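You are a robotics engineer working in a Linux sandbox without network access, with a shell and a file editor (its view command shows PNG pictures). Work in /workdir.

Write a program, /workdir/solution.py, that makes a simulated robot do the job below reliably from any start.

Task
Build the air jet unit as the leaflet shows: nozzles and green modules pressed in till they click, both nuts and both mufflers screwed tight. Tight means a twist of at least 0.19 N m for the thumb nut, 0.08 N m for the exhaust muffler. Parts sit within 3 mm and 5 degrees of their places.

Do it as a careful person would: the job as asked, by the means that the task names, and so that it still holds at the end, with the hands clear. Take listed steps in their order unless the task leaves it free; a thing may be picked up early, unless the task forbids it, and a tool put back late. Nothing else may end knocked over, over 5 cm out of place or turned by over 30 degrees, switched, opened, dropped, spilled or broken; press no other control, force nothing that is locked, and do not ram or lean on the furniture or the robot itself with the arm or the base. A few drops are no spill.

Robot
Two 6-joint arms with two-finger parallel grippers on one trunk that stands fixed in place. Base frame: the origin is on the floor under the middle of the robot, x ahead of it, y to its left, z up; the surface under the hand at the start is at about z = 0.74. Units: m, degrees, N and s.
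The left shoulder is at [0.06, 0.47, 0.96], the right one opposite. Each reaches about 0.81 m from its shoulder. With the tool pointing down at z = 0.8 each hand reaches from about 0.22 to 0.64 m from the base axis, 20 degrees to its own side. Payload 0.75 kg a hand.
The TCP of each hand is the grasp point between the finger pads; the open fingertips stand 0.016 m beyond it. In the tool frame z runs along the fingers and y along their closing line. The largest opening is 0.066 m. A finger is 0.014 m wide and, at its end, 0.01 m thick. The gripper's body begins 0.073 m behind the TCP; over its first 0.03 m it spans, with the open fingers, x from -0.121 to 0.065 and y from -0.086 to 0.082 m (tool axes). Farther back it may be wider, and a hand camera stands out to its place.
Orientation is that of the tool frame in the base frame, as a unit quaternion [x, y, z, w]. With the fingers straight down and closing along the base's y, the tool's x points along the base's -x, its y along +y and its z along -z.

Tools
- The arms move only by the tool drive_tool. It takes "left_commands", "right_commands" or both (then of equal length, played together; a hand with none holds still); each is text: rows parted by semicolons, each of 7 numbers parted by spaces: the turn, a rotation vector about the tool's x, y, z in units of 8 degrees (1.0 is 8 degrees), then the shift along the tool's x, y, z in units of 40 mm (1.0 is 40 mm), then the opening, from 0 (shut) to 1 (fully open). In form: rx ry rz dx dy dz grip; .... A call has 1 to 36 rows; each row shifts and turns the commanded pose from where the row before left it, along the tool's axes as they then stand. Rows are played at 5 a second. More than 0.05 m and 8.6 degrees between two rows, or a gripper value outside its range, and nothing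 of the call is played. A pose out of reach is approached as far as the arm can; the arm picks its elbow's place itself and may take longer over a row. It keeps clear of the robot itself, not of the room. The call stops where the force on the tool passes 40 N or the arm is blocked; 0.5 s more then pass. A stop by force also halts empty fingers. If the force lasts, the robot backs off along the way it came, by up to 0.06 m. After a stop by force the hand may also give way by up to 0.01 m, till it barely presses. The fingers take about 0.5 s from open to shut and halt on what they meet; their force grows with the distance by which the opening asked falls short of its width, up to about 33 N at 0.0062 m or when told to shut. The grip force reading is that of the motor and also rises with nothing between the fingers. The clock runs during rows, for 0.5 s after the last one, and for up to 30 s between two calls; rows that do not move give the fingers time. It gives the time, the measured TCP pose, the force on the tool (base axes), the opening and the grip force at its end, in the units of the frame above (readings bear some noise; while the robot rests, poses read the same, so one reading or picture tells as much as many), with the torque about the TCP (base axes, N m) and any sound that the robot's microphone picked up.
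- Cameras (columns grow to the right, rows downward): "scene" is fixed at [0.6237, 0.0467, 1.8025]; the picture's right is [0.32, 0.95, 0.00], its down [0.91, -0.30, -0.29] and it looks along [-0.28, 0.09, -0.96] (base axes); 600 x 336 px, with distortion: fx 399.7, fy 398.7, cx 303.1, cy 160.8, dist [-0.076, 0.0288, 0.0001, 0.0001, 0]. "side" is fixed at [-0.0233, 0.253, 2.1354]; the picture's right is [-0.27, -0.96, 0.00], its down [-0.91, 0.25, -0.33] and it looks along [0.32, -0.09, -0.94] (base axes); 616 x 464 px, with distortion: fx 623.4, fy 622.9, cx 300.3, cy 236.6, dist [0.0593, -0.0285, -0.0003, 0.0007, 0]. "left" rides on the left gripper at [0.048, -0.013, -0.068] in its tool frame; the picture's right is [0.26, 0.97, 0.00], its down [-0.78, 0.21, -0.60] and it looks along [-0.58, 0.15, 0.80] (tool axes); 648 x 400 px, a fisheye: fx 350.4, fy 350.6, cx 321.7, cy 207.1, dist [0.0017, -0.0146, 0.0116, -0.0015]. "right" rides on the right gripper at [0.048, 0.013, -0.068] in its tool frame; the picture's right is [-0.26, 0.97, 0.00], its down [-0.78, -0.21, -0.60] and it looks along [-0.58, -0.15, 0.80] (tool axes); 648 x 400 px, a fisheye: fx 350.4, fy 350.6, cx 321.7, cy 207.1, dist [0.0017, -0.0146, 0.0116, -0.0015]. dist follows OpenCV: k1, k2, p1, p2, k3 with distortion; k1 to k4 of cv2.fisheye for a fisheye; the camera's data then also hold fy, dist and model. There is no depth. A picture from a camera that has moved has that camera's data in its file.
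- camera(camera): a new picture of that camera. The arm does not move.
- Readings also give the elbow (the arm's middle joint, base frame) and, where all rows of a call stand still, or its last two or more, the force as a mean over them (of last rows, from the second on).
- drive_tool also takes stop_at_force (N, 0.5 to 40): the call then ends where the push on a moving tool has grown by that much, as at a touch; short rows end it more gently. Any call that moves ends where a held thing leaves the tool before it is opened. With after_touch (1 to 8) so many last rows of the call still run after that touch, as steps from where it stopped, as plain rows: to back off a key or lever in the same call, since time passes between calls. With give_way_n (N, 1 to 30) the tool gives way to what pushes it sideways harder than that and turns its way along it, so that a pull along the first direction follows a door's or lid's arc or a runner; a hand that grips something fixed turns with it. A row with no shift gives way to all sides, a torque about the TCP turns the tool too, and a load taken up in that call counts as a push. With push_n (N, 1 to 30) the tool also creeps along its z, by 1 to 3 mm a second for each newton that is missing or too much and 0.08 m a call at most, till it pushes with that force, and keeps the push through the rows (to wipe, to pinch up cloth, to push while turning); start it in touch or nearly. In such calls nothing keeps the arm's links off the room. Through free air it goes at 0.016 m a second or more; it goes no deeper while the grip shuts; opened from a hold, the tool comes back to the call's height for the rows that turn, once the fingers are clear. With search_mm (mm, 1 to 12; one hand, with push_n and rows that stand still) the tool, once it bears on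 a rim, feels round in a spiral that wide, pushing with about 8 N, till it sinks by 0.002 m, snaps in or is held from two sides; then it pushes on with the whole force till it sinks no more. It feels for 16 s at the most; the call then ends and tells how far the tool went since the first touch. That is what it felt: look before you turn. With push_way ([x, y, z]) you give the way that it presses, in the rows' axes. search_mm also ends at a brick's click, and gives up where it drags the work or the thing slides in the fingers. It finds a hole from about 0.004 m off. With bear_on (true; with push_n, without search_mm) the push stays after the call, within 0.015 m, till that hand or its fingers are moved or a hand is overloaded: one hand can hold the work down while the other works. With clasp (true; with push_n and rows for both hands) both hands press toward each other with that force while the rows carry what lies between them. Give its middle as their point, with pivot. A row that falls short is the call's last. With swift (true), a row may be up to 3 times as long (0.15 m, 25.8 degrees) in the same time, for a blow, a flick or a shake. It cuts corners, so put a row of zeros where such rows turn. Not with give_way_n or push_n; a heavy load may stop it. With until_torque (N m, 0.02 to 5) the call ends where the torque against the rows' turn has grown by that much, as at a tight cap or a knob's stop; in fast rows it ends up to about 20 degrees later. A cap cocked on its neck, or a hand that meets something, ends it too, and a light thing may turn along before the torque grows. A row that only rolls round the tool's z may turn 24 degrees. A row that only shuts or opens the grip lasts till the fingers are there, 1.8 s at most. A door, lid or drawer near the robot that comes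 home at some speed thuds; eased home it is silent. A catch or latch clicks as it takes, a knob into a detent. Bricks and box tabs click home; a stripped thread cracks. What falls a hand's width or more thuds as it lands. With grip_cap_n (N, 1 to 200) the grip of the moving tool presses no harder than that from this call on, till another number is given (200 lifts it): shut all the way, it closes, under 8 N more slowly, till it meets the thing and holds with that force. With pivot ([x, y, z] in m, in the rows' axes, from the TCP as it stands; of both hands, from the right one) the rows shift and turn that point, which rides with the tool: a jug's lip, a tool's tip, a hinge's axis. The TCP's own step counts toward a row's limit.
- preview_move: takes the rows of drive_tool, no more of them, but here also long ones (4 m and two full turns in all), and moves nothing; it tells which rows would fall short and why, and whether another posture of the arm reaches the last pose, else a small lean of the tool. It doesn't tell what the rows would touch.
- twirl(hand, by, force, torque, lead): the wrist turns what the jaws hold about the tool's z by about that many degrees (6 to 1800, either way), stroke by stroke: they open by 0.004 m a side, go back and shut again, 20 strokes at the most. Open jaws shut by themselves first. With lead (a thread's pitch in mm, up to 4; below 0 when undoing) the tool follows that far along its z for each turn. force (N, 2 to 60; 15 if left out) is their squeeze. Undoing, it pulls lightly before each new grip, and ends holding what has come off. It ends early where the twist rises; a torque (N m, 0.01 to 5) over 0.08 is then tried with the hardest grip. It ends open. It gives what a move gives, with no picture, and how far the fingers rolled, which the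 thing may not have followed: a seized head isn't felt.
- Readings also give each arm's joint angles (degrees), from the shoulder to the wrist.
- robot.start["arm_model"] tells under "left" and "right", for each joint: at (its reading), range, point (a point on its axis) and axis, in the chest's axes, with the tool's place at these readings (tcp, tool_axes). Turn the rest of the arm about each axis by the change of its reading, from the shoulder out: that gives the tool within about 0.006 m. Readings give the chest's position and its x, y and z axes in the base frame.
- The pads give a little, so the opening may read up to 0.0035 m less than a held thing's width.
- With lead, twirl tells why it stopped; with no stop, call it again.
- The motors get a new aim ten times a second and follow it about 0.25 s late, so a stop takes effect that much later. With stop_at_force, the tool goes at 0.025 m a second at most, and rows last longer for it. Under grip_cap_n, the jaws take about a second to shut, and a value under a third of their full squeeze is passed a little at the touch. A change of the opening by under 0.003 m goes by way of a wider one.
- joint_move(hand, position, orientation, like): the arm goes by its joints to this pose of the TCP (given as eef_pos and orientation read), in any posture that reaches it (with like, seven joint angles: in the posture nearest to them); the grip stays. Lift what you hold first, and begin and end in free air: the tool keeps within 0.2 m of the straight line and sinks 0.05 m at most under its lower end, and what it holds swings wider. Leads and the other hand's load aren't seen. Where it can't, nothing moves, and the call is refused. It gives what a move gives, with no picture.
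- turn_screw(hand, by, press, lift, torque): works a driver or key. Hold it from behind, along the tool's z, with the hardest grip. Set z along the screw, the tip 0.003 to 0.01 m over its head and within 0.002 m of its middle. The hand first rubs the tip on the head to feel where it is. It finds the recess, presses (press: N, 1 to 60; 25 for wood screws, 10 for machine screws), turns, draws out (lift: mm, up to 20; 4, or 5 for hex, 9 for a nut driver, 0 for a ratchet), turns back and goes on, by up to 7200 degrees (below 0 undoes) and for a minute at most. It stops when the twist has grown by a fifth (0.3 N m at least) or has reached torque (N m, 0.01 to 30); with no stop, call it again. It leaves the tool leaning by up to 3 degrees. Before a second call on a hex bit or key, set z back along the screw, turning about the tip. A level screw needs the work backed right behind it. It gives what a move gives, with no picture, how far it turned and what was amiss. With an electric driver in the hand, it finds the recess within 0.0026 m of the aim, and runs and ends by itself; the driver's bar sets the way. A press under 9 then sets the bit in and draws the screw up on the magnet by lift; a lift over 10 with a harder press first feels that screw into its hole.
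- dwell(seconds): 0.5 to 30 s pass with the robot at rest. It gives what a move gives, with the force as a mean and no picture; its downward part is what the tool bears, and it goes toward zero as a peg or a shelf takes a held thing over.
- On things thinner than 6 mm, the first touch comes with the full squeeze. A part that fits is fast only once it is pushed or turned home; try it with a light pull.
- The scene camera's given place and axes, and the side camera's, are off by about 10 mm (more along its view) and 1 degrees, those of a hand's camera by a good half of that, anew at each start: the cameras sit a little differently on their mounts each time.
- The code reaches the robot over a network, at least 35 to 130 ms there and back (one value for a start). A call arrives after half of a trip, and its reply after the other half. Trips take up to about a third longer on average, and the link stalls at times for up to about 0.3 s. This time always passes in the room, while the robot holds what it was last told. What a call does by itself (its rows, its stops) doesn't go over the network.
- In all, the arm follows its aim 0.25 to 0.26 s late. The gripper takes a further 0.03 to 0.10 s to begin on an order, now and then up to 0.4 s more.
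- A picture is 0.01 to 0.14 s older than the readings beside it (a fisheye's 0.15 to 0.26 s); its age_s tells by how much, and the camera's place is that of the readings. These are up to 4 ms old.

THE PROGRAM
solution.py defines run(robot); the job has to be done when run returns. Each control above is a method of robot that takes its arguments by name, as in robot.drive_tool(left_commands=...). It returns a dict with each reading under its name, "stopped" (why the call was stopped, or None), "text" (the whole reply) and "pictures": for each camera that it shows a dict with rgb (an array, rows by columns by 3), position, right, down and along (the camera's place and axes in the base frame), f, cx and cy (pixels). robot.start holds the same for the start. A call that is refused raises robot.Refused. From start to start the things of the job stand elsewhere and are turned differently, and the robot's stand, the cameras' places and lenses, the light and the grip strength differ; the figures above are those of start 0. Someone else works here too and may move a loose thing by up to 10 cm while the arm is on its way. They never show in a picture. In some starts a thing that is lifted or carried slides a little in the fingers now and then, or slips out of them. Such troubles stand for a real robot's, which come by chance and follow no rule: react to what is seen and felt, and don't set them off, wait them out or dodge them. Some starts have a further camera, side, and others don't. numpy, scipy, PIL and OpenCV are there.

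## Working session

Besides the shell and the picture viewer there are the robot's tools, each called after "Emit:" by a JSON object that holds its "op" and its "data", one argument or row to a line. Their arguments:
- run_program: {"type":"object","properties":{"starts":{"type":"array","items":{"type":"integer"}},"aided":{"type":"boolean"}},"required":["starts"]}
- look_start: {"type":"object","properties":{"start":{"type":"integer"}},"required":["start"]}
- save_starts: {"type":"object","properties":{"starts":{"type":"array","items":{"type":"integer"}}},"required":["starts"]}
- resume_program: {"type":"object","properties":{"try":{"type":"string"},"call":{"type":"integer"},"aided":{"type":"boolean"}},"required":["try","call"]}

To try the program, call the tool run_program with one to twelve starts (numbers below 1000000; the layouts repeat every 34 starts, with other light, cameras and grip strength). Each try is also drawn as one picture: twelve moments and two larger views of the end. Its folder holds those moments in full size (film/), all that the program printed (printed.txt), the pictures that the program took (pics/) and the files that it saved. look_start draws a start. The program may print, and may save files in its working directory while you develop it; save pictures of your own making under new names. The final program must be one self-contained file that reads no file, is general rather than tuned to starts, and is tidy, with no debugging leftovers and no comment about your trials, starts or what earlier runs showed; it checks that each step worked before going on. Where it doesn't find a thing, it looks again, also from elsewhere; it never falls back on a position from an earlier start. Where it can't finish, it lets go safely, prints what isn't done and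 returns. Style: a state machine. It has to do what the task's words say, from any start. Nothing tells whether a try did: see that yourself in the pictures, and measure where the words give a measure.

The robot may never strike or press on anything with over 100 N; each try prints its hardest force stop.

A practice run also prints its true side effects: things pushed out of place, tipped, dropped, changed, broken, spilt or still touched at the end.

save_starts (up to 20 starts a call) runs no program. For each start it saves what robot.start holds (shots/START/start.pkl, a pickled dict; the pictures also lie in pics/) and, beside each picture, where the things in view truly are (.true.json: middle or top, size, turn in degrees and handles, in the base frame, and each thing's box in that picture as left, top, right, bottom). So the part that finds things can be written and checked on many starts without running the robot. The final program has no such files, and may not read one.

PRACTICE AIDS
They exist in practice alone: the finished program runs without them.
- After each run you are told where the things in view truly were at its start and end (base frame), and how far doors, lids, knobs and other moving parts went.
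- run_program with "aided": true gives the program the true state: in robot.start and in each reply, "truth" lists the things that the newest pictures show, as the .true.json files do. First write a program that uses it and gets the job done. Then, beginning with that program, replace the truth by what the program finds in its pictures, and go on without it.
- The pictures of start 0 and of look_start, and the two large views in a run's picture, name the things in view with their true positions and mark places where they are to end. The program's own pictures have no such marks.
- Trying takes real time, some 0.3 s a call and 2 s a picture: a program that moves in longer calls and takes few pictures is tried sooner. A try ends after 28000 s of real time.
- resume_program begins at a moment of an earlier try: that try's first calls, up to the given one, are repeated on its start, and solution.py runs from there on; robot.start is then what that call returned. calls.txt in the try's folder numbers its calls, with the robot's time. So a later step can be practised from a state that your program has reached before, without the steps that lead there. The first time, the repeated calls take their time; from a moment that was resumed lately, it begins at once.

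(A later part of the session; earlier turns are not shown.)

```bash
cd /workdir; cat src/head.txt src/a_geom.py src/b_vision.py
```

```text
"""Builds the air jet unit: nozzles, valves, clamp bar, thumb nuts, driver modules, mufflers.

The parts are found by their colours and placed by laying their known shapes on the hand cameras' pictures.
The same fits tell the arms' joint errors. A part that the seating hand can't reach is passed on by way of the table.
"""
from _dev import *  # DEV
import math
from collections import namedtuple

import cv2
import numpy as np
from scipy.spatial.transform import Rotation

MM = 1e-3
DEG = math.pi / 180
UP = np.array([0.0, 0.0, 1.0])


# ------------------------------------------------------------------ poses

def pose(at=(0, 0, 0), turn=None):
    """A 4 x 4 pose from a place and a rotation matrix."""
    T = np.eye(4)
    T[:3, 3] = at
    if turn is not None:
        T[:3, :3] = turn
    return T


def spin(vector):
    return cv2.Rodrigues(np.asarray(vector, float))[0]


def spin_vector(R):
    return Rotation.from_matrix(R[:3, :3]).as_rotvec()


def flat(x=0.0, y=0.0, z=0.0, yaw=0.0):
    return pose((x, y, z), spin(UP * yaw))


def inv(T):
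    return pose(-T[:3, :3].T @ T[:3, 3], T[:3, :3].T)


def apply(T, points):
    return np.asarray(points, float) @ T[:3, :3].T + T[:3, 3]


def nudge(step):
    """The pose of a small step: three shifts, then a rotation vector."""
    return pose(step[:3], spin(step[3:]))


def step_of(T):
    return np.r_[T[:3, 3], spin_vector(T)]


def shifted(T, by):
    return pose(by) @ T


def yaw_of(T):
    return math.atan2(T[1, 0] - T[0, 1], T[0, 0] + T[1, 1])


def lean_of(T):
    return math.acos(np.clip(T[2, 2], -1, 1))


def wrap(angle, period=2 * math.pi):
    return (angle + period / 2) % period - period / 2


def unit(v):
    return v / (np.linalg.norm(v, axis=-1, keepdims=True) + 1e-12)


def norm(v):
    return float(np.linalg.norm(v))


# ----------------------------------------------------------------- solids

class Solid:
    """A convex solid spanned between two polygons, with points along its edges."""

    def __init__(self, low, high, paint, traced=True):
        low, high = np.array(low, float), np.array(high, float)
        n = len(low)
        nxt = np.roll(np.arange(n), -1)
        self.paint, self.traced = paint, traced
        self.corners = np.vstack([low, high])
        self.middle = self.corners.mean(0)
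        self.radius = np.linalg.norm(self.corners - self.middle, axis=1).max()
        caps = [np.cross(ring - ring.mean(0), ring[nxt] - ring.mean(0)).sum(0) for ring in (low, high)]
        normals = unit(1e6 * np.vstack([np.cross(high[nxt] - low, high - low[nxt]), caps]))
        on_face = np.vstack([(low + high + low[nxt] + high[nxt]) / 4, low.mean(0), high.mean(0)])
        normals *= np.sign(((on_face - self.middle) * normals).sum(1))[:, None]
        self.normals, self.offsets = normals, (on_face * normals).sum(1)
        edges = []
        for i, j in enumerate(nxt):
            edges += [(low[i], low[j], i, n), (high[i], high[j], i, n + 1), (low[j], high[j], i, j)]
        points, ways, faces = [], [], []
        for a, b, face, other in edges:
            length = norm(b - a)
            if length > 0.2 * MM:
                count = math.ceil(length / (1.2 * MM))
                points += [a + (b - a) * (k + 0.5) / count for k in range(count)]
                ways += [(b - a) / length] * count
                faces += [(face, other)] * count
        self.points, self.ways, self.faces = np.array(points), np.array(ways), np.array(faces)

    def outline(self, eye):
        """Points of the silhouette seen from eye, with their tangents and outward directions."""
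        facing = self.normals @ eye > self.offsets
        keep = facing[self.faces[:, 0]] != facing[self.faces[:, 1]]
        return self.points[keep], self.ways[keep], self.normals[self.faces[keep]].sum(1)

    def hit(self, eye, rays):
        """How far each ray runs till it enters the solid; inf where it misses."""
        depth = np.full(len(rays), np.inf)
        to = self.middle - eye
        near = np.flatnonzero(to @ to - (rays @ to) ** 2 < self.radius ** 2)
        if len(near):
            slope = rays[near] @ self.normals.T
            t = (self.offsets - self.normals @ eye) / np.where(np.abs(slope) < 1e-12, 1e-12, slope)
            enter = np.where(slope < 0, t, -np.inf).max(1)
            leave = np.where(slope >= 0, t, np.inf).min(1)
            depth[near] = np.where((enter < leave) & (enter > 0), enter, np.inf)
        return depth

    def distance(self, points):
        """A lower bound of each point's distance from the solid, below zero inside."""
        return (points @ self.normals.T - self.offsets).max(1)


def box(x, y, z0, z1, size_x, size_y, paint, traced=True):
    """A box, given in millimetres."""
    ring = np.array([[-1, -1], [1, -1], [1, 1], [-1, 1]]) * [size_x / 2, size_y / 2] + [x, y]
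    return Solid(np.c_[ring, [z0] * 4] * MM, np.c_[ring, [z1] * 4] * MM, paint, traced)


def rod(x, y, z0, z1, across, paint, top=None, traced=True):
    """An upright cylinder, or a cone where the top's diameter is given, in millimetres."""
    angles = np.arange(20) * math.pi / 10
    ring = np.c_[np.cos(angles), np.sin(angles)] * 0.504
    return Solid(np.c_[ring * across + [x, y], [z0] * 20] * MM,
                 np.c_[ring * (top or across) + [x, y], [z1] * 20] * MM, paint, traced)


def dot(x, y, z, across, paint, traced=True):
    return rod(x, y, z, z + 0.05, across, paint, traced=traced)
from a_geom import *


# --------------------------------------------------------------- pictures

PAINTS = {name: np.array(rgb) for name, rgb in dict(
    grey=(0.60, 0.60, 0.60), dark=(0.20, 0.20, 0.20), white=(0.68, 0.68, 0.68),
    brass=(0.55, 0.42, 0.15), orange=(0.58, 0.28, 0.14), red=(0.66, 0.24, 0.22),
    green=(0.20, 0.50, 0.28), blue=(0.20, 0.34, 0.60), finger=(0.18, 0.18, 0.18)).items()}


def contrast(inside, outside):
    """Colour weights under which the step from one paint to the other measures 1."""
    step = PAINTS[inside] - PAINTS.get(outside, PAINTS[inside])
    hue = step - step.mean()
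    if norm(step) < 0.2:
        return np.zeros(3)
    weights = hue + step.mean() * (0.1 if norm(hue) > 0.1 else 1.0)
    return weights / (weights @ step)


CONTRAST = np.array([[contrast(a, b) for b in [*PAINTS, None]] for a in PAINTS])
BRIGHTNESS = np.array([rgb.mean() for rgb in PAINTS.values()])
PAINT_INDEX = {name: k for k, name in enumerate([*PAINTS, None])}


class Picture:
    """One picture, balanced so that the table is a neutral grey, with its lens."""

    def __init__(self, shot):
        rgb = shot["rgb"].astype(np.float32)
        few = rgb[::4, ::4].reshape(-1, 3)
        level = few.mean(1)
        plain = (np.ptp(few, axis=1) < 0.3 * level) & (level > 0.55 * np.percentile(level, 90)) & (level < 240)
        grey = np.median(few[plain] if plain.sum() > 50 else few, axis=0)
        self.rgb = rgb * (0.6 / np.maximum(grey, 20)).astype(np.float32)
        self.size = np.array(rgb.shape[1::-1])
        self.marks = []  # DEV
        self.focal = np.array([shot["f"], shot.get("fy", shot["f"])])
        self.centre = np.array([shot["cx"], shot["cy"]])
        self.fisheye = shot.get("model") == "fisheye"
        dist = np.r_[np.ravel(shot.get("dist", [])), np.zeros(5)]
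        self.bend = dist[:4] if self.fisheye else np.r_[dist[:2], dist[4], 0]
        self.given = pose(shot["position"], np.c_[shot["right"], shot["down"], shot["along"]])
        self.given[:3, :3] = Rotation.from_matrix(self.given[:3, :3]).as_matrix()

    def stretch(self, r):
        s = np.minimum(r * r, 2.0)
        return 1 + s * (self.bend[0] + s * (self.bend[1] + s * (self.bend[2] + s * self.bend[3])))

    def project(self, points):
        """Pixels of points given in the camera's frame."""
        off = np.hypot(points[..., 0], points[..., 1]) + 1e-12
        r = np.arctan2(off, points[..., 2]) if self.fisheye else off / np.maximum(points[..., 2], 1e-3)
        return points[..., :2] * (r * self.stretch(r) / off)[..., None] * self.focal + self.centre

    def rays(self, pixels):
        """Unit rays, in the camera's frame, through pixels."""
        q = (np.asarray(pixels, float) - self.centre) / self.focal
        seen = np.linalg.norm(q, axis=-1) + 1e-12
        r = seen
        for _ in range(4):
            r = seen / self.stretch(r)
        angle = r if self.fisheye else np.arctan(r)
        return np.concatenate([q * (np.sin(angle) / seen)[..., None], np.cos(angle)[..., None]], -1)

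    def inside(self, pixels, margin=3):
        return ((pixels >= margin) & (pixels <= self.size - 1 - margin)).all(-1)

    def sample(self, pixels):
        """Colours at an array of pixels with two leading dimensions."""
        return cv2.remap(self.rgb, pixels.astype(np.float32), None, cv2.INTER_LINEAR, borderMode=cv2.BORDER_REPLICATE)

    def slopes(self, blur):
        """Colour gradients at that blur, scaled so that a clean step of 1 measures about 1."""
        soft = cv2.GaussianBlur(self.rgb, (0, 0), blur)
        gain = 2.5 * math.hypot(blur, 1.2) / 8
        return np.dstack([cv2.Sobel(soft, -1, 1, 0), cv2.Sobel(soft, -1, 0, 1)]) * gain


Body = namedtuple("Body", "solids at")
Fit = namedtuple("Fit", "step spread score count")


def first_hits(bodies, eye, rays):
    """For each ray the depth and the paint of what it meets first, the table by default."""
    depth = np.full(len(rays), np.inf)
    paint = np.full(len(rays), PAINT_INDEX["grey"])
    for solids, at in bodies:
        local_eye, local_rays = apply(inv(at), eye), rays @ at[:3, :3]
        for solid in solids:
            d = solid.hit(local_eye, local_rays)
            nearer = d < depth
            depth[nearer], paint[nearer] = d[nearer], PAINT_INDEX[solid.paint]
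    return depth, paint


class Outline:
    """The colour edges that some bodies should show in a picture, once moved by a step about a pivot."""

    def __init__(self, picture, camera, bodies, others, pivot, step, gap=3.0):
        self.picture, self.pivot = picture, inv(camera) @ pivot
        move = pivot @ nudge(step) @ inv(pivot)
        bodies = [Body(solids, move @ at) for solids, at in bodies]
        eye = camera[:3, 3]
        found = [(np.zeros((0, 3)),) * 3 + (np.zeros(0, int),)]
        for solids, at in bodies:
            local_eye = apply(inv(at), eye)
            for solid in solids:
                if solid.traced:
                    p, way, out = solid.outline(local_eye)
                    found.append((apply(at, p), way @ at[:3, :3].T, out @ at[:3, :3].T,
                                  np.full(len(p), PAINT_INDEX[solid.paint])))
        points, ways, outs, paints = (np.concatenate(part) for part in zip(*found))
        pixels, ahead, outside = (picture.project(apply(inv(camera), points + d * 1e-4)) for d in (0, ways, outs))
        normals = unit(ahead - pixels)[:, ::-1] * [1, -1]
        normals *= np.sign(((outside - pixels) * normals).sum(1))[:, None]
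        keep = np.flatnonzero(picture.inside(pixels, 4))
        cell = (np.floor(pixels[keep] / gap) @ [1, 1000] * 10 + paints[keep]) * 2 + (normals[keep] @ [0.6, 0.8] > 0)
        keep = keep[np.unique(cell, return_index=True)[1]]
        points, pixels, normals, paints = points[keep], pixels[keep], normals[keep], paints[keep]
        probes = np.vstack([pixels - normals * 1.2, pixels + normals * 0.5, pixels + normals * 2.5])
        depth, paint = first_hits([*bodies, *others], eye, picture.rays(probes) @ camera[:3, :3].T)
        depth, paint = depth.reshape(3, -1), paint.reshape(3, -1)
        far = np.linalg.norm(points - eye, axis=1)
        weights = CONTRAST[paints, paint[1]]
        keep = ((paint[0] == paints) & (paint[1] == paint[2]) & (depth.min(0) > far - 12 * MM)
                & (depth[1] > far - 1.5 * MM) & weights.any(1))
        self.points = apply(inv(move @ pivot), points[keep])
        self.normals, self.weights = normals[keep], weights[keep]
        self.brightness = (BRIGHTNESS[paints[keep]] + BRIGHTNESS[paint[1, keep]]) / 2

    def pixels(self, step):
        return self.picture.project(apply(self.pivot @ nudge(step), self.points))

    def linear(self, step):
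        """The pixels after a step, and their derivatives by that step."""
        at = [self.pixels(step + d) for d in np.vstack([np.zeros(6), np.eye(6) * 1e-5])]
        return at[0], np.stack([(a - at[0]) * 1e5 for a in at[1:]], -1)

    def scan(self, step, spread):
        """The best step on a grid of those shifts along x and y and turns about z that the spread allows."""
        some = slice(None, None, max(1, len(self.points) // 160))
        probe = (self.normals[some, :, None] * self.weights[some, None, :]).reshape(-1, 6).astype(np.float32)
        slope = np.abs(self.linear(step)[1][some])
        sigma = np.sqrt(np.diag(spread))
        reach, turn = 2.5 * sigma[:2].max(), 2.5 * sigma[5]
        per_metre = np.median(slope[:, :, :2].max((1, 2)))
        per_radian = np.percentile(slope[:, :, 5].max(1), 80)
        if max(reach * per_metre, turn * per_radian) < 6:
            return step
        blur = max(1.5, reach * per_metre / 16)
        slopes = self.picture.slopes(blur)
        shifts = np.linspace(-reach, reach, 2 * math.ceil(reach * per_metre / blur / 1.3) + 1)
        turns = np.linspace(-turn, turn, 2 * min(10, int(turn * per_radian / blur / 2 + 0.5)) + 1)
        grid = np.stack(np.meshgrid(shifts, shifts, [0.0]), -1).reshape(-1, 3)
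        best = (-np.inf, step)
        for yaw in turns - turns.mean():
            turned = step + [0, 0, 0, 0, 0, yaw]
            pixels = self.picture.project(apply(self.pivot, apply(nudge(turned), self.points[some]) + grid[:, None]))
            u, v = np.moveaxis(np.clip(np.rint(pixels), 0, self.picture.size - 1).astype(int), -1, 0)
            strength = -np.einsum("hnk,nk->hn", slopes[v, u], probe) * self.picture.inside(pixels)
            score = np.clip(strength, -0.2, 0.6).mean(1)
            score -= 0.004 * (((grid / sigma[:3]) ** 2).sum(1) + (yaw / sigma[5]) ** 2)
            k = score.argmax()
            if score[k] > best[0]:
                best = (score[k], turned + np.r_[grid[k], 0, 0, 0])
        return best[1]

    def edges(self, step, reach):
        """Along each normal: how far off the likeliest edge lies, how strong it is, and how a step moves it."""
        pixels, slope = self.linear(step)
        run = np.arange(-reach - 2.0, reach + 2.01, 0.5)
        line = pixels[:, None] + self.normals[:, None] * run[:, None]
        side = (self.normals[:, ::-1] * [1, -1])[:, None]
        colours = sum(self.picture.sample(line + side * k) for k in (-1, 0, 1)) / 3
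        shadow = np.clip(colours.mean((1, 2)) / self.brightness, 0.35, 1.0)
        level = np.einsum("nsk,nk->ns", colours, self.weights / shadow[:, None])
        drop = (level[:, :-6] + level[:, 1:-5] - level[:, 5:-1] - level[:, 6:]) * 0.7
        run = run[3:-3]
        mid = drop[:, 1:-1]
        peaks = np.where((mid >= drop[:, :-2]) & (mid > drop[:, 2:]), mid, 0)
        k = (np.minimum(peaks, 1.0) * np.exp(-0.5 * (run[1:-1] / reach) ** 2)).argmax(1)
        rows = np.arange(len(k))
        before, peak, after = drop[rows, k], drop[rows, k + 1], drop[rows, k + 2]
        fine = np.clip(0.5 * (after - before) / np.maximum(2 * peak - before - after, 1e-6), -1, 1)
        strength = peaks[rows, k] * self.picture.inside(pixels)
        return run[k + 1] + 0.5 * fine, strength, np.einsum("nk,nkj->nj", self.normals, slope)


def match(picture, camera, bodies, others, pivot, spread, start=np.zeros(6), search=True):
    """The step about the pivot that lays the bodies best on the picture; spread is its covariance beforehand."""
    step, prior = np.array(start, float), np.linalg.inv(spread)
    traced_at = None
    for reach in (0, 8, 5, 3, 2.5) if search else (5, 3, 2.5):
        if traced_at is None or np.abs(outline.pixels(step) - outline.pixels(traced_at)).max() > 6:
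            outline, traced_at = Outline(picture, camera, bodies, others, pivot, step), step
        if len(outline.points) < 8:
            return Fit(step, spread, 0.0, 0)
        if not reach:
            step = outline.scan(step, spread)
            continue
        offset, strength, slope = outline.edges(step, reach)
        trust = np.clip((strength - 0.12) / 0.4, 0, 1)
        change = np.zeros(6)
        for scale in (1.0, 0.6, 0.4, 0.3, 0.3):
            weight = trust / (1 + ((offset - slope @ change) / (scale * reach)) ** 2) ** 2 / 2
            known = slope.T @ (slope * weight[:, None]) + prior
            change = np.linalg.solve(known, slope.T @ (weight * offset) - prior @ step)
        step = step + change
    good = (np.abs(offset - slope @ change) < 1.3) & (strength > 0.2)
    picture.marks.append((outline.pixels(step), good))  # DEV
    return Fit(step, np.linalg.inv(known), float(good.mean()), int(good.sum()))


def spread_of(shift, turn):
    """A step's covariance from its likely shifts (mm) and turns (degrees), one or three of each."""
    return np.diag(np.r_[np.broadcast_to(shift, 3) * MM, np.broadcast_to(turn, 3) * DEG] ** 2)
```

```bash
cd /workdir; cat src/c_kin.py src/d_hand.py src/e_parts.py src/f_world.py
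```

```text
from b_vision import *


# ------------------------------------------------------------- kinematics

SIDES = {"left": 1, "right": -1}
UPPER_ARM = np.array([0.0595, 0.0, 0.3])
FOREARM, WRIST_TO_TCP = 0.3, 0.1997
LONGEST = 0.601
TOOL_DOWN = np.diag([-1.0, 1.0, -1.0])
FLANGE = np.array([[0.0, 0.0, 1.0], [0.0, 1.0, 0.0], [-1.0, 0.0, 0.0]])


def about(axis, angle):
    return spin(np.eye(3)[axis] * angle)


def forward(shoulder, q):
    """The tool's pose for six joint angles, each counted right-handed along the arm."""
    R = about(2, q[0]) @ about(1, q[1])
    elbow = shoulder + R @ UPPER_ARM
    R = R @ about(1, q[2])
    wrist = elbow + R[:, 0] * FOREARM
    R = R @ about(0, q[3]) @ about(1, q[4]) @ about(0, q[5]) @ FLANGE
    return pose(wrist + R[:, 2] * WRIST_TO_TCP, R)


def wrist_of(T):
    return T[..., :3, 3] - T[..., :3, 2] * WRIST_TO_TCP


def span_of(shoulder, T):
    """The wrist's distance from the shoulder."""
    return np.linalg.norm(wrist_of(T) - shoulder, axis=-1)


def inverse(shoulder, T):
    """The elbow-up joint angles for a tool pose, or for an array of them."""
    x, y, z = np.moveaxis(wrist_of(T) - shoulder, -1, 0)
    span, upper, crank = span_of(shoulder, T), norm(UPPER_ARM), math.atan2(UPPER_ARM[2], UPPER_ARM[0])
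    lift = np.arccos(np.clip((upper ** 2 + span ** 2 - FOREARM ** 2) / (2 * upper * span), -1, 1))
    bend = np.arccos(np.clip((span ** 2 - upper ** 2 - FOREARM ** 2) / (2 * upper * FOREARM), -1, 1))
    q0, q1, q2 = np.arctan2(y, x), crank - lift - np.arctan2(z, np.hypot(x, y)), bend - crank
    c, s, level, down = np.cos(q0), np.sin(q0), np.cos(q1 + q2), np.sin(q1 + q2)
    forearm = np.stack([c * level, s * level, -down, -s, c, 0 * c, c * down, s * down, level], -1)
    W = forearm.reshape(*c.shape, 3, 3) @ T[..., :3, :3] @ FLANGE.T
    return np.stack([q0, q1, q2, np.arctan2(W[..., 1, 0], -W[..., 2, 0]), np.arccos(np.clip(W[..., 0, 0], -1, 1)),
                     np.arctan2(W[..., 0, 1], W[..., 0, 2])], -1)


def within_reach(shoulder, T):
    """The pose, drawn toward the shoulder as far as it has to be."""
    out = wrist_of(T) - shoulder
    spare = math.sqrt(max(LONGEST ** 2 - out[2] ** 2, 0.01)) - norm(out[:2])
    return shifted(T, unit(out * [1, 1, 0]) * min(spare, 0))


def lean_and_roll(shoulder, T):
    """A tool's attitude in the arm's plane: its lean from straight down, and its roll."""
    out = T[:3, 3] - shoulder
    R = about(2, -math.atan2(out[1], out[0])) @ T[:3, :3] @ TOOL_DOWN
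    lean = unit(np.cross(UP, R[:, 2])) * lean_of(R)
    return np.r_[lean[:2], yaw_of(spin(-lean) @ R)]


def glide(shoulder, a, b, share):
    """A pose on the straight way from a to b, bent round the shoulder and clear of the wrist's end stop."""
    out = a[:3, 3] + (b[:3, 3] - a[:3, 3]) * share - shoulder
    out[:2] = unit(out[:2]) * max(norm(out[:2]), min(0.3, *(norm((T[:3, 3] - shoulder)[:2]) for T in (a, b))))
    x, y, roll = lean_and_roll(shoulder, a) * (1 - share) + lean_and_roll(shoulder, b) * share
    return pose(shoulder + out, about(2, math.atan2(out[1], out[0])) @ spin([x, y, 0]) @ about(2, roll) @ TOOL_DOWN)


def row(step, grip):
    return " ".join("%.5f" % v for v in [*step[3:] / (8 * DEG), *step[:3] / 0.04, grip])
from c_kin import *


# ---------------------------------------------------------------- the hand

FULL_OPENING = 0.066
TIP_X, TIP_Z = 4.0, 16.0


def finger_slice(z, width, side, grow=0.0):
    """A finger's cross-section at a height z (mm) in the tool's frame."""
    back = TIP_Z - z
    x, half = TIP_X - 0.091 * back, 5.0 + 0.268 * back + grow
    inner = width / MM / 2 + 0.098 * back - grow
    outer = inner + 1.65 + 0.348 * back + 2 * grow
    rim = half + 0.018 * back
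    return np.array([[x + half, inner, z], [x - half, inner, z], [x - rim, outer, z], [x + rim, outer, z]]) * [MM, side * MM, MM]


def finger_tips(width):
    """The fingers' ends, whose outline tells where the camera sits."""
    tips = [Solid(finger_slice(TIP_Z, width, side), finger_slice(-20, width, side), "finger") for side in (-1, 1)]
    for tip in tips:
        real = tip.faces.max(1) < 5
        tip.points, tip.ways, tip.faces = tip.points[real], tip.ways[real], tip.faces[real]
    return tips


def finger_shades(width):
    """The fingers and their roots, a little oversize: what they may hide from the camera."""
    shades = []
    for side in (-1, 1):
        shades.append(Solid(finger_slice(TIP_Z + 0.5, width, side, 0.3), finger_slice(-60, width, side, 1.0), None))
        shades.append(box(-2, side * (width / MM / 2 + 28), -70, -27, 40, 36, None))
    return shades


def nominal_mount(side):
    along, right = unit(np.array([-0.5767, 0.153 * side, 0.8025])), np.array([0.256 * side, 0.9667, 0])
    right = unit(right - along * (right @ along))
    return pose((0.0477, -0.0126 * side, -0.0681), np.c_[right, np.cross(along, right), along])


def find_mount(mount, shots):
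    """The camera's pose on the hand, from pictures of the fingers at several openings."""
    spread, pivot = spread_of(5, 0.3), pose(mount[:3, 3])
    prior = np.linalg.inv(spread)
    views = [(picture, mount, [Body(finger_tips(width), np.eye(4))], (), pivot) for picture, width in shots]
    guesses = [match(*view, spread, start=[0, 0, z, 0, 0, 0]) for view in views[:3] for z in (-0.008, 0, 0.008)]
    step = max(guesses, key=lambda fit: fit.score * fit.count).step
    for reach in (14, 9, 6, 4, 3, 2.5, 2.5):
        offset, strength, slope = (np.concatenate(part) for part in
                                   zip(*(Outline(*view, step).edges(step, reach) for view in views)))
        weight = np.clip((strength - 0.12) / 0.4, 0, 1) / (1 + (offset / (0.5 * reach)) ** 2) ** 2
        step = step + np.linalg.solve(prior + slope.T @ (slope * weight[:, None]), slope.T @ (weight * offset) - prior @ step)
    return inv(pivot @ nudge(step) @ inv(pivot)) @ mount, float(np.mean((np.abs(offset) < 1) & (strength > 0.2)))
from d_hand import *


# -------------------------------------------------------------- the parts

TABLE = 0.74
PITCHES, STUDS, ROWS = (-63, -21, 21, 63), (-105, 105), (-69, -23, 23, 69)

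# A part's frame lies in the middle of its foot; lengths are in millimetres, angles in degrees.
#   turns: after this turn it looks the same (0 if it is round)
#   tips:  how high on it the fingertips reach
#   holds: where it can be gripped: x, y, the tool's turn, the width there, a price
#   rim:   how far above its seat it first meets the manifold
#   entry: how far above its seat it comes to rest when it is lowered into the mouth
#   twist: the torque that counts as tight (N m)
Kind = namedtuple("Kind", "name solids turns tips holds rim entry fastening twist", defaults=[None] * 6)

NOZZLE = Kind("nozzle", [rod(0, 0, 0, 10, 8, "orange"), rod(0, 0, 10, 26, 14, "orange"),
                         rod(0, 0, 26, 39, 14, "orange", top=6.2), dot(0, 0, 39, 3, "dark")],
              0, 14, [(0, 0, 0, 14, 0)], 9, 5.8, "click")
VALVE = Kind("valve", [box(0, 11.8, 0, 23.1, 23.8, 36, "blue"), box(0, -18, 0, 31.8, 23.1, 23.6, "dark"),
                       dot(0, -18.2, 33.4, 6.1, "red")],
             360, 8, [(0, 8, 90, 24, 0), (0, 8, -90, 24, 0), (0, 0, 0, 60, 1.5), (0, 0, 180, 60, 1.5)], 6, 0, "pins")
BAR = Kind("bar", [box(0, 0, 0, 10, 236.6, 17.9, "red"), *(dot(x, 0, 10, 7.6, "dark") for x in STUDS)],
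           180, 4, [(x, 0, 0, 18, (x / 40) ** 2) for x in (0, -42, 42)], 22, 9, "studs")
NUT = Kind("nut", [rod(0, 0, 0, 6, 14, "brass"), rod(0, 0, 6, 16, 25.3, "brass"), dot(0, 0, 16, 7, "dark")],
           0, 5, [(0, 0, 0, 26, 0)], 12, 5.8, "thread", 0.19)
MODULE = Kind("module", [box(0, 0, 0, 8, 12, 20, None, traced=False), box(0, 0, 8, 35.3, 19.1, 27.2, "green"),
                         dot(0, 0, 36, 3.6, "brass")],
              180, 17, [(0, 0, 90, 20, 0), (0, 0, 0, 28, 0)], 7.3, 6, "click")
MUFFLER = Kind("muffler", [rod(0, 0, 0, 7, 9.6, None, traced=False), rod(0, 0, 7, 11.6, 17.8, "dark"),
                           rod(0, 0, 11.6, 35, 17, "white"), rod(0, 0, 35, 37, 17, "white", top=14)],
               0, 17, [(0, 0, 0, 17, 0)], 7, 3, "thread", 0.08)

MANIFOLD = Kind("manifold", [
    box(0, 0, 0, 22, 270, 150, "grey", traced=False), box(0, -53, 22, 30.2, 164, 34, "dark"),
    *(rod(x, 62, 22, 31, 14.6, "brass") for x in PITCHES), *(rod(x, 62, 31, 32.9, 13.8, "dark") for x in PITCHES),
    *(rod(x, -45, 22, 29.2, 17.6, "brass") for x in (-116, 116)), *(dot(x, -45, 29.2, 10.4, "dark") for x in (-116, 116)),
    *(dot(x, 18, 22.1, 8.8, "dark") for x in PITCHES), *(dot(x, 18, 22.2, 6.1, "grey") for x in PITCHES),
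    *(rod(x, 18, 22, 67, 6, None, traced=False) for x in STUDS)], 360)
TRAY = Kind("tray", [
    box(-5, 0, 0, 13.9, 150, 180, "grey", traced=False), *(dot(50, y, 13.9, 10.6, "dark") for y in (-46, 46)),
    *(dot(0, y, 13.9, 9.2, "dark") for y in ROWS), *(box(-55, y, 13.9, 13.95, 21.4, 13.4, "dark") for y in ROWS)], 360)


def spot(x, y, z, yaw=0):
    return flat(x * MM, y * MM, z * MM, yaw * DEG)


# Where the parts stand in the tray, and where they are to end on the manifold, in the leaflet's order.
TRAY_SEATS = [*((NOZZLE, spot(0, y, 4)) for y in ROWS), *((MODULE, spot(-55, y, 6, 90)) for y in ROWS),
              *((MUFFLER, spot(50, y, 7)) for y in (-46, 46))]
UNIT_SEATS = [*((NOZZLE, spot(x, 62, 24)) for x in PITCHES), *((VALVE, spot(x, 6, 22)) for x in PITCHES),
              (BAR, spot(0, 18, 45.3)), *((NUT, spot(x, 18, 55.1)) for x in STUDS),
              *((MODULE, spot(x, -53, 22.9)) for x in PITCHES), *((MUFFLER, spot(x, -45, 22.3)) for x in (-116, 116))]
# Flat corners of the manifold where a small part can stand while it changes hands.
UNIT_LEDGES = [spot(x, y, 22) for x in (-118, -100, 100, 118) for y in (56, -15)]
from e_parts import *


# ------------------------------------------------------ what is known of the bench

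class Setback(Exception):
    """A step did not go as planned."""


class Belief:
    """A Kalman filter over the arms' joint errors and the places of the things."""

    def __init__(self):
        self.mean, self.spread = np.zeros(0), np.zeros((0, 0))

    def add(self, sigma):
        index = np.arange(len(sigma)) + len(self.mean)
        self.mean, self.spread = np.pad(self.mean, (0, len(sigma))), np.pad(self.spread, (0, len(sigma)))
        self.loosen(index, sigma)
        return index

    def loosen(self, index, sigma):
        self.spread[index, index] += np.square(sigma)

    def doubt(self, index, sigma, keep=0.0):
        """Forgets all but a share of the certainty about some states."""
        self.spread[index] *= keep
        self.spread[:, index] *= keep
        self.loosen(index, np.multiply(sigma, math.sqrt(1 - keep ** 2)))

    def fade(self, index, sigma, keep):
        self.mean[index] *= keep
        self.doubt(index, sigma, keep)

    def forecast(self, measure, index, noise):
        """For a step that is a function of the states at index: its covariance, and the filter's gain."""
        slope = np.zeros((6, len(self.mean)))
        for k in index:
            changed = self.mean.copy()
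            changed[k] += 1e-5
            slope[:, k] = measure(changed) * 1e5
        spread = slope @ self.spread @ slope.T + noise
        return spread, self.spread @ slope.T @ np.linalg.inv(spread)

    def learn(self, spread, gain, fit):
        self.mean = self.mean + gain @ fit.step
        self.spread = self.spread - gain @ (spread - fit.spread) @ gain.T
        self.spread = (self.spread + self.spread.T) / 2


class Part:
    """One of the pieces to be fitted, with its pose on the thing that it belongs to."""

    def __init__(self, kind, at=np.eye(4)):
        self.kind, self.at, self.seated = kind, at, False


class Thing:
    """What rests on the table in one piece: the manifold or the tray with their parts, or a single part."""

    def __init__(self, belief, kind, parts=None):
        self.belief, self.kind, self.index = belief, kind, belief.add(np.zeros(3))
        self.single = parts is None
        self.solids, self.parts = ([], [Part(kind)]) if self.single else (kind.solids, parts)

    def put(self, at, shift, turn):
        """Takes it to be at that pose, give or take so many mm and degrees."""
        self.belief.mean[self.index] = at[0, 3], at[1, 3], yaw_of(at)
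        self.belief.doubt(self.index, [shift * MM, shift * MM, turn * DEG])

    def loosen(self, shift, turn):
        self.belief.loosen(self.index, [shift * MM, shift * MM, turn * DEG])

    def at(self, mean=None):
        x, y, yaw = (self.belief.mean if mean is None else mean)[self.index]
        return flat(x, y, TABLE, yaw)

    def bodies(self, at=None, but=None):
        at = self.at() if at is None else at
        return [Body(self.solids, at)] + [Body(part.kind.solids, at @ part.at) for part in self.parts if part is not but]


def corners_of(bodies):
    return np.vstack([apply(at, solid.corners) for solids, at in bodies for solid in solids])
```

```bash
cd /workdir; cat src/g_arm.py src/h_sight.py src/i_find.py
```

```text
from f_world import *


# ---------------------------------------------------------------- an arm

JOINT_ERROR = np.array([2.0, 1.5, 1.5, 2.5, 3.0, 3.0]) * DEG
WANDER = np.full(6, 0.12 * DEG)
STILL = np.zeros(6)


def lag(joints, way):
    """How far each joint's command must lead it, against weight and friction, to move it that way."""
    out = (about(1, joints[1]) @ (UPPER_ARM + about(1, joints[2])[:, 0] * FOREARM))[0] - 0.45
    sag = np.array([0.0, -1.03 - 2.74 * out, -0.5, 0.0, -0.05, 0.0])
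    friction = np.array([0.27, 0.70 + 1.32 * out, 0.47, 0.19, 0.15, 0.3])
    return (sag + friction * way) * DEG


class Arm:
    """One arm, driven by true poses: it allows for the joints' errors and for their friction."""

    def __init__(self, robot, belief, name):
        self.robot, self.belief, self.name, self.side = robot, belief, name, SIDES[name]
        start = robot.start
        self.shoulder = np.array(start["chest position"]) + np.array([0.06, 0.47 * self.side, 0]) @ start["chest axes"]
        self.errors, self.wander = belief.add(JOINT_ERROR), belief.add(WANDER)
        self.joints, self.load, self.grip = None, None, 1.0
        self.bias, self.stopped, self.snapped = np.zeros(6), None, False
        self.note(start)
        self.aim = self.read
        self.mount = nominal_mount(self.side)
        self.given_mount = inv(self.read) @ Picture(start["pictures"][name]).given

    def note(self, reply):
        """Takes in the readings of a reply."""
        self.reply = reply
        self.read = pose(reply[self.name + "_eef_pos"], Rotation.from_quat(reply[self.name + "_orientation"]).as_matrix())
        self.width = reply[self.name + "_width"]
        self.twist = -float(np.array(reply[self.name + "_wrist_torque"]) @ self.read[:3, 2])
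        self.force = np.array(reply[self.name + "_contact_force"])
        self.snapped |= any("heard" in line and ("snap" in line or "click" in line) for line in reply["text"].splitlines())
        joints = inverse(self.shoulder, self.read)
        if self.joints is not None:
            self.belief.fade(self.wander, WANDER, math.exp(-0.05 - norm(joints - self.joints) / (15 * DEG)))
        self.joints = joints
        return reply

    def offsets(self, mean=None):
        mean = self.belief.mean if mean is None else mean
        return mean[self.errors] + mean[self.wander]

    def tool(self, mean=None):
        """Where the tool truly is."""
        return forward(self.shoulder, self.joints + self.offsets(mean))

    def camera(self, mean=None):
        return self.tool(mean) @ self.mount

    def shoot(self):
        picture = Picture(self.robot.camera(camera=self.name)["pictures"][self.name])
        self.joints = inverse(self.shoulder, picture.given @ inv(self.given_mount))
        shot(self, picture)  # DEV
        return picture

    def drive(self, steps, **options):
        """Plays steps of the commanded pose at the present opening; False if they were cut short."""
        for k in range(0, len(steps), 36):
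            rows = ";".join(row(step, self.grip) for step in steps[k:k + 36])
            reply = self.note(self.robot.drive_tool(**{self.name + "_commands": rows}, **options))
            for step in steps[k:k + 36]:
                self.aim = self.aim @ nudge(step)
            log("      J", self.robot.n, self.name[0], len(steps), self.joints / DEG, (inverse(self.shoulder, self.aim) - self.joints) / DEG, self.width / MM)  # DEV
            self.stopped = reply["stopped"]
            cut = bool(self.stopped) or "out of reach" in reply["text"]
            if cut or "push_n" in options:
                log("   STOP", self.name, self.force, extra(reply))  # DEV
                self.relax()
            if self.load and self.width < 4 * MM:
                raise Setback("the %s has left the fingers" % self.load.kind.name)
            if cut:
                return False
        return True

    def command(self, joints, way):
        """The pose to command so that the joints, moving that way, come to these angles."""
        return forward(self.shoulder, joints + lag(joints, way) + self.bias)

    def relax(self):
        """Commands the pose that the arm is in; after a stop or a push the commanded pose is not known."""
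        self.aim = self.command(self.joints, 0)
        self.restate()

    def restate(self):
        """Commands the aim outright: over many rows the commanded pose strays from their sum."""
        try:
            self.note(self.robot.joint_move(hand=self.name, like=self.reply[self.name + "_joint angles"],
                                            position=self.aim[:3, 3].tolist(),
                                            orientation=Rotation.from_matrix(self.aim[:3, :3]).as_quat().tolist()))
            log("      J", self.robot.n, self.name[0], 0, self.joints / DEG, (inverse(self.shoulder, self.aim) - self.joints) / DEG, self.width / MM)  # DEV
        except self.robot.Refused as why:
            log("   restate refused", why)  # DEV
            self.drive([STILL] * 2)

    def play(self, course, ways, rest=0, free=True, **options):
        """Drives the joints along a course of angles, each led by what it needs to move its way."""
        aim, steps = self.aim, []
        for joints, way in zip(course, ways):
            end = self.command(joints, way)
            step = step_of(inv(aim) @ end)
            if norm(step[:3]) > 0.049 or norm(step[3:]) > 8.5 * DEG:
                steps.append(step / 2)
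                step = step_of(inv(aim @ nudge(step / 2)) @ end)
            aim = end
            steps.append(step)
        if not self.drive(steps + [STILL] * rest, **options):
            return False
        if len(steps) > 10 and free:
            self.restate()
        if free:
            short = (course[-1] - self.joints) * (np.abs(ways[-1]) == 1)
            self.bias = np.clip(self.bias + 0.45 * short, -1.5 * DEG, 1.5 * DEG)
        return True

    def go(self, *targets, stride=0.035, **options):
        """Moves the tool in straight lines through true poses."""
        offsets, start, course = self.offsets(), self.tool(), [self.joints]
        for target in targets:
            turn = np.abs(inverse(self.shoulder, target) - inverse(self.shoulder, start))
            count = max(1, math.ceil(norm((target - start)[:3, 3]) / stride),
                        math.ceil(max(norm(spin_vector(inv(start) @ target)), abs(turn[5]) - abs(turn[0])) / (7.5 * DEG)))
            poses = [glide(self.shoulder, start, target, (k + 1) / count) for k in range(count)]
            course += [inverse(self.shoulder, within_reach(self.shoulder, T)) - offsets for T in poses]
            start = target
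        ways, way = [], np.zeros(6)
        for move in np.diff(course, axis=0):
            way = np.where(np.abs(move) > 0.05 * DEG, np.sign(move), way)
            ways.append(way)
        return self.play(course, ways[:1] + ways, **options)

    def move(self, *targets, **options):
        """Goes through free air."""
        if not self.go(*targets, **options):
            raise Setback("the %s hand was stopped on its way" % self.name)

    def miss(self, target, point=(0, 0, 0)):
        """How far a point of the tool, and the tool's attitude, are from a target, in the base frame."""
        tool = self.tool()
        return np.r_[apply(target, point) - apply(tool, point), spin_vector(target @ inv(tool))]

    def settle(self, target, point=(0, 0, 0), within=(0.8, 1.5, 0.7), tries=5):
        """Creeps to a true pose till it misses by less than so many mm sideways, mm upward and degrees of roll.

        The stiff big joints go first; the last millimetres are left to the wrist.
        """
        target = within_reach(self.shoulder, target)
        for k in range(tries + 1):
            miss = self.miss(target, point)
            short = inverse(self.shoulder, target) - self.offsets() - self.joints
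            wrist_miss = wrist_of(target) - wrist_of(self.tool())
            coarse = norm(wrist_miss[:2]) > 3 * MM or abs(miss[2]) > within[1] * MM
            if not coarse and norm(miss[:2]) < within[0] * MM and abs(miss[5]) < within[2] * DEG:
                log("   settled", k, miss[:3] / MM, miss[3:] / DEG)  # DEV
                return True
            if k == tries:
                log("   unsettled", miss[:3] / MM, miss[3:] / DEG)  # DEV
                return False
            if coarse:
                way = np.where(np.abs(short) > 0.08 * DEG, np.sign(short), 0)
            else:
                tool, joints = self.tool(), self.joints + self.offsets()
                turned = [forward(self.shoulder, joints + np.eye(6)[j] * 1e-5) for j in (3, 4, 5)]
                slope = np.array([[*(apply(T, point) - apply(tool, point))[:2], spin_vector(T @ inv(tool))[2]] for T in turned])
                short = np.r_[0, 0, 0, np.linalg.solve(slope.T * 1e5, miss[[0, 1, 5]])]
                way = np.r_[0, 0.6, 0, np.where(np.abs(short[3:]) > 0.05 * DEG, np.sign(short[3:]), 0)]
            if not self.play([self.joints + short], [way], rest=1):
                return False

    def set_opening(self, width):
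        """The opening, in mm, that the next rows ask for."""
        self.grip = float(np.clip(width * MM / FULL_OPENING, 0, 1))

    def open_to(self, width):
        self.load = None
        self.set_opening(width)
        self.drive([STILL] * 2)

    def shut_on(self, width, **options):
        """Shuts the fingers; True if they hold something of that width."""
        self.set_opening(0)
        self.drive([STILL], **options)
        log("   shut", self.width / MM, self.reply[self.name + "_finger_force"], self.force)  # DEV
        return width - 4.5 < self.width / MM < width + 2.5

    def load_at(self):
        return self.tool() @ self.load.at

    def shades(self):
        """The bodies on this hand that hide others from its camera."""
        fingers = Body(finger_shades(self.width), self.tool())
        return [fingers, Body(self.load.kind.solids, self.load_at())] if self.load else [fingers]
from g_arm import *


# ------------------------------------------------------------------ seeing

Load = namedtuple("Load", "kind at taken_at")
IN_HAND = spread_of((1.5, 0.4, 1.5), (1, 2, 1))
SLIDES = [np.r_[x * MM, 0, z * MM, 0, turn * DEG, 0] for x, z, turn in
          ((0, 0, 0), (0, 4, 0), (4, 0, 0), (-4, 0, 0), (0, -4, 0), (0, 8, 0), (0, 0, 10), (0, 0, -10))]


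def good(fit, least=0.55):
    return fit.score >= least and fit.count >= 15


def merit(fit):
    return fit.score ** 2 * math.sqrt(fit.count)


def fit_thing(arm, picture, thing, others):
    """Lays a thing on a hand camera's picture: the fit, and what the filter needs to learn from it."""
    camera, at = arm.camera(), thing.at()
    pivot = pose(at[:3, 3] + UP * 0.02)

    def measure(mean):
        return step_of(inv(pivot) @ camera @ inv(arm.camera(mean)) @ thing.at(mean) @ inv(at) @ pivot)

    spread, gain = arm.belief.forecast(measure, [*arm.errors, *arm.wander, *thing.index], spread_of(0.2, 0.15))
    fit = match(picture, camera, thing.bodies(), [*arm.shades(), *others], pivot, spread)
    log("   obs", thing.kind.name, fit.score, fit.count, fit.step[:3] / MM, fit.step[3:] / DEG)  # DEV
    return spread, gain, fit


def observe(arm, picture, thing, others=(), least=0.55):
    """Learns from a picture of a thing; False if it doesn't show the thing there."""
    spread, gain, fit = fit_thing(arm, picture, thing, others)
    if good(fit, least):
        arm.belief.learn(spread, gain, fit)
    return good(fit, least)


def observe_part(arm, picture, kind, at, others, spread):
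    """The pose in which a picture shows a part that should be about there, or None."""
    fit = match(picture, arm.camera(), [Body(kind.solids, at)], [*arm.shades(), *others], at, spread)
    log("   part", kind.name, fit.score, fit.count, fit.step[:3] / MM, fit.step[3:] / DEG)  # DEV
    return at @ nudge(fit.step) if good(fit, 0.5) else None


def observe_load(arm, picture, others):
    """Corrects the held part's place in the fingers, also where it has slid; False if it isn't made out."""
    kind, _, taken_at = arm.load
    tool, fits = arm.tool(), []
    for slide in SLIDES:
        start = nudge(slide) @ taken_at
        fit = match(picture, tool @ arm.mount, [Body(kind.solids, tool @ start)],
                    [Body(finger_shades(arm.width), tool), *others], tool, IN_HAND)
        log("   load", kind.name, fit.score, fit.count, fit.step[:3] / MM, fit.step[3:] / DEG, "" if not fits else "slid")  # DEV
        fits.append((merit(fit) * (0.85 if fits else 1), fit, nudge(fit.step) @ start))
        if good(fits[0][1], 0.7):
            break
    _, fit, at = max(fits, key=lambda entry: entry[0])
    if good(fit):
        slid = step_of(at @ inv(taken_at))
        arm.load = Load(kind, at, at if norm(slid[:3]) > 3 * MM or norm(slid[3:]) > 4 * DEG else taken_at)
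    return good(fit)
from h_sight import *


# ------------------------------------------------------- finding things afresh

CELL = 2 * MM
BENCH_LOW, BENCH_HIGH = np.array([0.10, -0.50]), np.array([0.90, 0.85])
BENCH_SHAPE = tuple(np.rint((BENCH_HIGH - BENCH_LOW) / CELL).astype(int))
HUES = dict(red=(0, 11), orange=(21, 10), brass=(39, 11), green=(138, 25), blue=(-139, 25))


def bench_points(z):
    """The middles of the bench map's cells at that height."""
    cells = np.moveaxis(np.indices(BENCH_SHAPE), 0, -1)
    return np.dstack([BENCH_LOW + cells * CELL, np.full(BENCH_SHAPE, z)])


def cell_of(points):
    """Flat indices into a bench map."""
    i, j = (np.clip(((points[..., k] - BENCH_LOW[k]) / CELL + 0.5).astype(np.int32), 0, BENCH_SHAPE[k] - 1) for k in (0, 1))
    return i * BENCH_SHAPE[1] + j


def disc(radius):
    size = 2 * round(radius / CELL) + 1
    return cv2.getStructuringElement(cv2.MORPH_ELLIPSE, (size, size))


def ramp(value, low, high):
    return np.clip((value - low) / (high - low), 0, 1)


class TopView:
    """A picture laid flat on a level plane, with how much each cell looks like each paint."""

    def __init__(self, picture, camera, z, shades=()):
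        points = bench_points(z)
        local = apply(inv(camera), points)
        pixels = picture.project(local)
        self.seen = picture.inside(pixels, 1) & (camera[2, 3] - z > 0.5 * np.linalg.norm(local, axis=-1)) & (local[..., 2] > 0)
        if shades:
            self.seen[self.seen] = np.isinf(first_hits(shades, camera[:3, 3], unit(points[self.seen] - camera[:3, 3]))[0])
        self.rgb = picture.sample(pixels)
        red, green, blue = np.moveaxis(self.rgb, -1, 0)
        a, b = red - (green + blue) / 2, (green - blue) * 0.866
        self.level = self.rgb.max(-1)
        self.hue, self.colourful = np.arctan2(b, a) / DEG, ramp(np.hypot(a, b) / (self.level + 0.05), 0.17, 0.32)

    def looks(self, paint):
        if paint in HUES:
            hue, width = HUES[paint]
            return self.colourful * np.exp(-(wrap(self.hue - hue, 360) / width) ** 4)
        around = cv2.medianBlur(np.clip(self.level * 200, 1, 255).astype(np.uint8), 45) / 200
        ratio = self.level / around
        return (ramp(ratio, 0.85, 0.6) if paint == "dark" else ramp(ratio, 1.02, 1.15)) * (1 - self.colourful)


def probes_of(bodies):
    """For each paint that shows from above: points just inside its patches, and points around them."""
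    corners = np.vstack([apply(at, solid.corners) for solids, at in bodies for solid in solids])
    low, high = corners.min(0) - 0.014, corners.max(0) + 0.014
    grid = np.stack(np.meshgrid(*(np.arange(low[k], high[k], MM) for k in (0, 1)), [0.0]), -1)[:, :, 0]
    eye = UP * 50
    depth, paints = first_hits(bodies, eye, unit(grid.reshape(-1, 3) - eye))
    probes, heights = {}, []
    for paint in [*HUES, "dark", "white"]:
        patch = (paints == PAINT_INDEX[paint]).reshape(grid.shape[:2]).astype(np.uint8)
        inside, outside = (cv2.distanceTransform(mask, cv2.DIST_L2, 3) for mask in (patch, 1 - patch))
        inner, outer = (inside > min(2.5, inside.max() / 2)) & (inside < 7), (outside > 7) & (outside < 11)
        if inner.sum() > 30 and inside.max() > 2:
            chance = np.random.default_rng(0)
            probes[paint] = (math.sqrt(inner.sum()), chance.permutation(grid[inner])[:48], chance.permutation(grid[outer])[:48])
            heights.append(eye[2] - depth[inner.ravel()])
    return probes, float(np.concatenate(heights).mean())


def sightings(picture, camera, shades, thing, least=0.45):
    """The poses on the table in which a picture may show a thing, the likeliest first."""
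    (probes, z), turns = probes_of(thing.bodies(flat(z=TABLE))), thing.kind.turns
    view = TopView(picture, camera, z - 3 * MM, shades)
    seen = view.seen.ravel()
    looks = {paint: (view.looks(paint) * view.seen).ravel() for paint in probes}
    key = max(probes, key=lambda paint: probes[paint][0] * (1 if paint in HUES else 0.7))
    seeds = np.zeros(BENCH_SHAPE, bool)
    seeds[::2, ::2] = looks[key].reshape(BENCH_SHAPE)[::2, ::2] > 0.6
    seeds = bench_points(0)[seeds]
    inner = probes[key][1]
    anchor = inner[np.linalg.norm(inner - inner.mean(0), axis=1).argmin()]
    size = np.linalg.norm(inner - anchor, axis=1).max()
    found = []
    for yaw in np.arange(0, max(turns, 1), 5 if size > 0.05 else 15) * DEG:
        turn = flat(yaw=yaw)
        at = seeds - apply(turn, anchor)
        at = at[looks[key][cell_of(at[:, None] + apply(turn, inner[:10]))].mean(1) > 0.35]
        score, shown = 0, 0
        for paint, (weight, *rings) in probes.items():
            cells = [cell_of(at[:, None] + apply(turn, ring)) for ring in rings]
            inside, outside = (looks[paint][c].sum(1) / np.maximum(seen[c].sum(1), 8) for c in cells)
            share = seen[cells[0]].mean(1) * weight / sum(p[0] for p in probes.values())
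            score, shown = score + share * (inside - outside), shown + share
        score = score / np.sqrt(np.maximum(shown, 0.1))
        found += [(score[k], *at[k, :2], yaw) for k in np.flatnonzero(score > least)]
    best = []
    for score, x, y, yaw in sorted(found, reverse=True):
        if all(math.hypot(x - u, y - v) > max(size, 0.02) or abs(wrap(yaw - w, max(turns, 1) * DEG)) > 100 * DEG
               for u, v, w in best):
            best.append((x, y, yaw))
            if len(best) < 4: log("   sighted", thing.kind.name, score, x, y, yaw / DEG)  # DEV
    return [flat(x, y, TABLE, yaw) for x, y, yaw in best]


def convex_patch(points):
    """The corners, for OpenCV's fill with shift=4, of the patch that these points span on a bench map."""
    return cv2.convexHull(((points[:, :2] - BENCH_LOW)[:, ::-1] / CELL * 16).astype(np.int32))


def bare_table(view, known):
    """A map of the table: where the things have stood, and on from there as far as it looks plain and alike."""
    soft = cv2.GaussianBlur(view.rgb, (0, 0), 1.2) + 0.02
    rough = cv2.morphologyEx(np.log(soft.mean(-1)), cv2.MORPH_GRADIENT, disc(0.004))
    plain = view.seen & (rough < 0.07) & (view.colourful < 0.3) & (view.level > 0.33)
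    ahead = (np.abs(bench_points(0)[..., :2] - [0.45, 0.1]) < [0.12, 0.35]).all(-1)
    tint = np.log(soft[..., 0] / soft[..., 2])
    plain &= np.abs(tint - np.median(tint[plain & ahead])) < 0.08
    sure = np.zeros(BENCH_SHAPE, np.uint8)
    if len(known):
        cv2.fillConvexPoly(sure, convex_patch(known), 1, shift=4)
    regions = cv2.connectedComponents(cv2.morphologyEx(plain.astype(np.uint8), cv2.MORPH_OPEN, disc(0.012)), connectivity=4)[1]
    wide = np.flatnonzero(np.bincount(regions[ahead])[1:] * CELL ** 2 > 0.005) + 1
    return cv2.morphologyEx(np.isin(regions, wide).astype(np.uint8) | sure, cv2.MORPH_CLOSE, disc(0.04))


def airspace_over(table):
    """How far inside the free air each cell lies: over the bare table, or between it and the robot."""
    free = np.maximum.accumulate(table[::-1], axis=0)[::-1] & (bench_points(0)[..., 0] < 0.36) | table
    return (cv2.distanceTransform(free, cv2.DIST_L2, 5) - cv2.distanceTransform(1 - free, cv2.DIST_L2, 5)) * CELL
```

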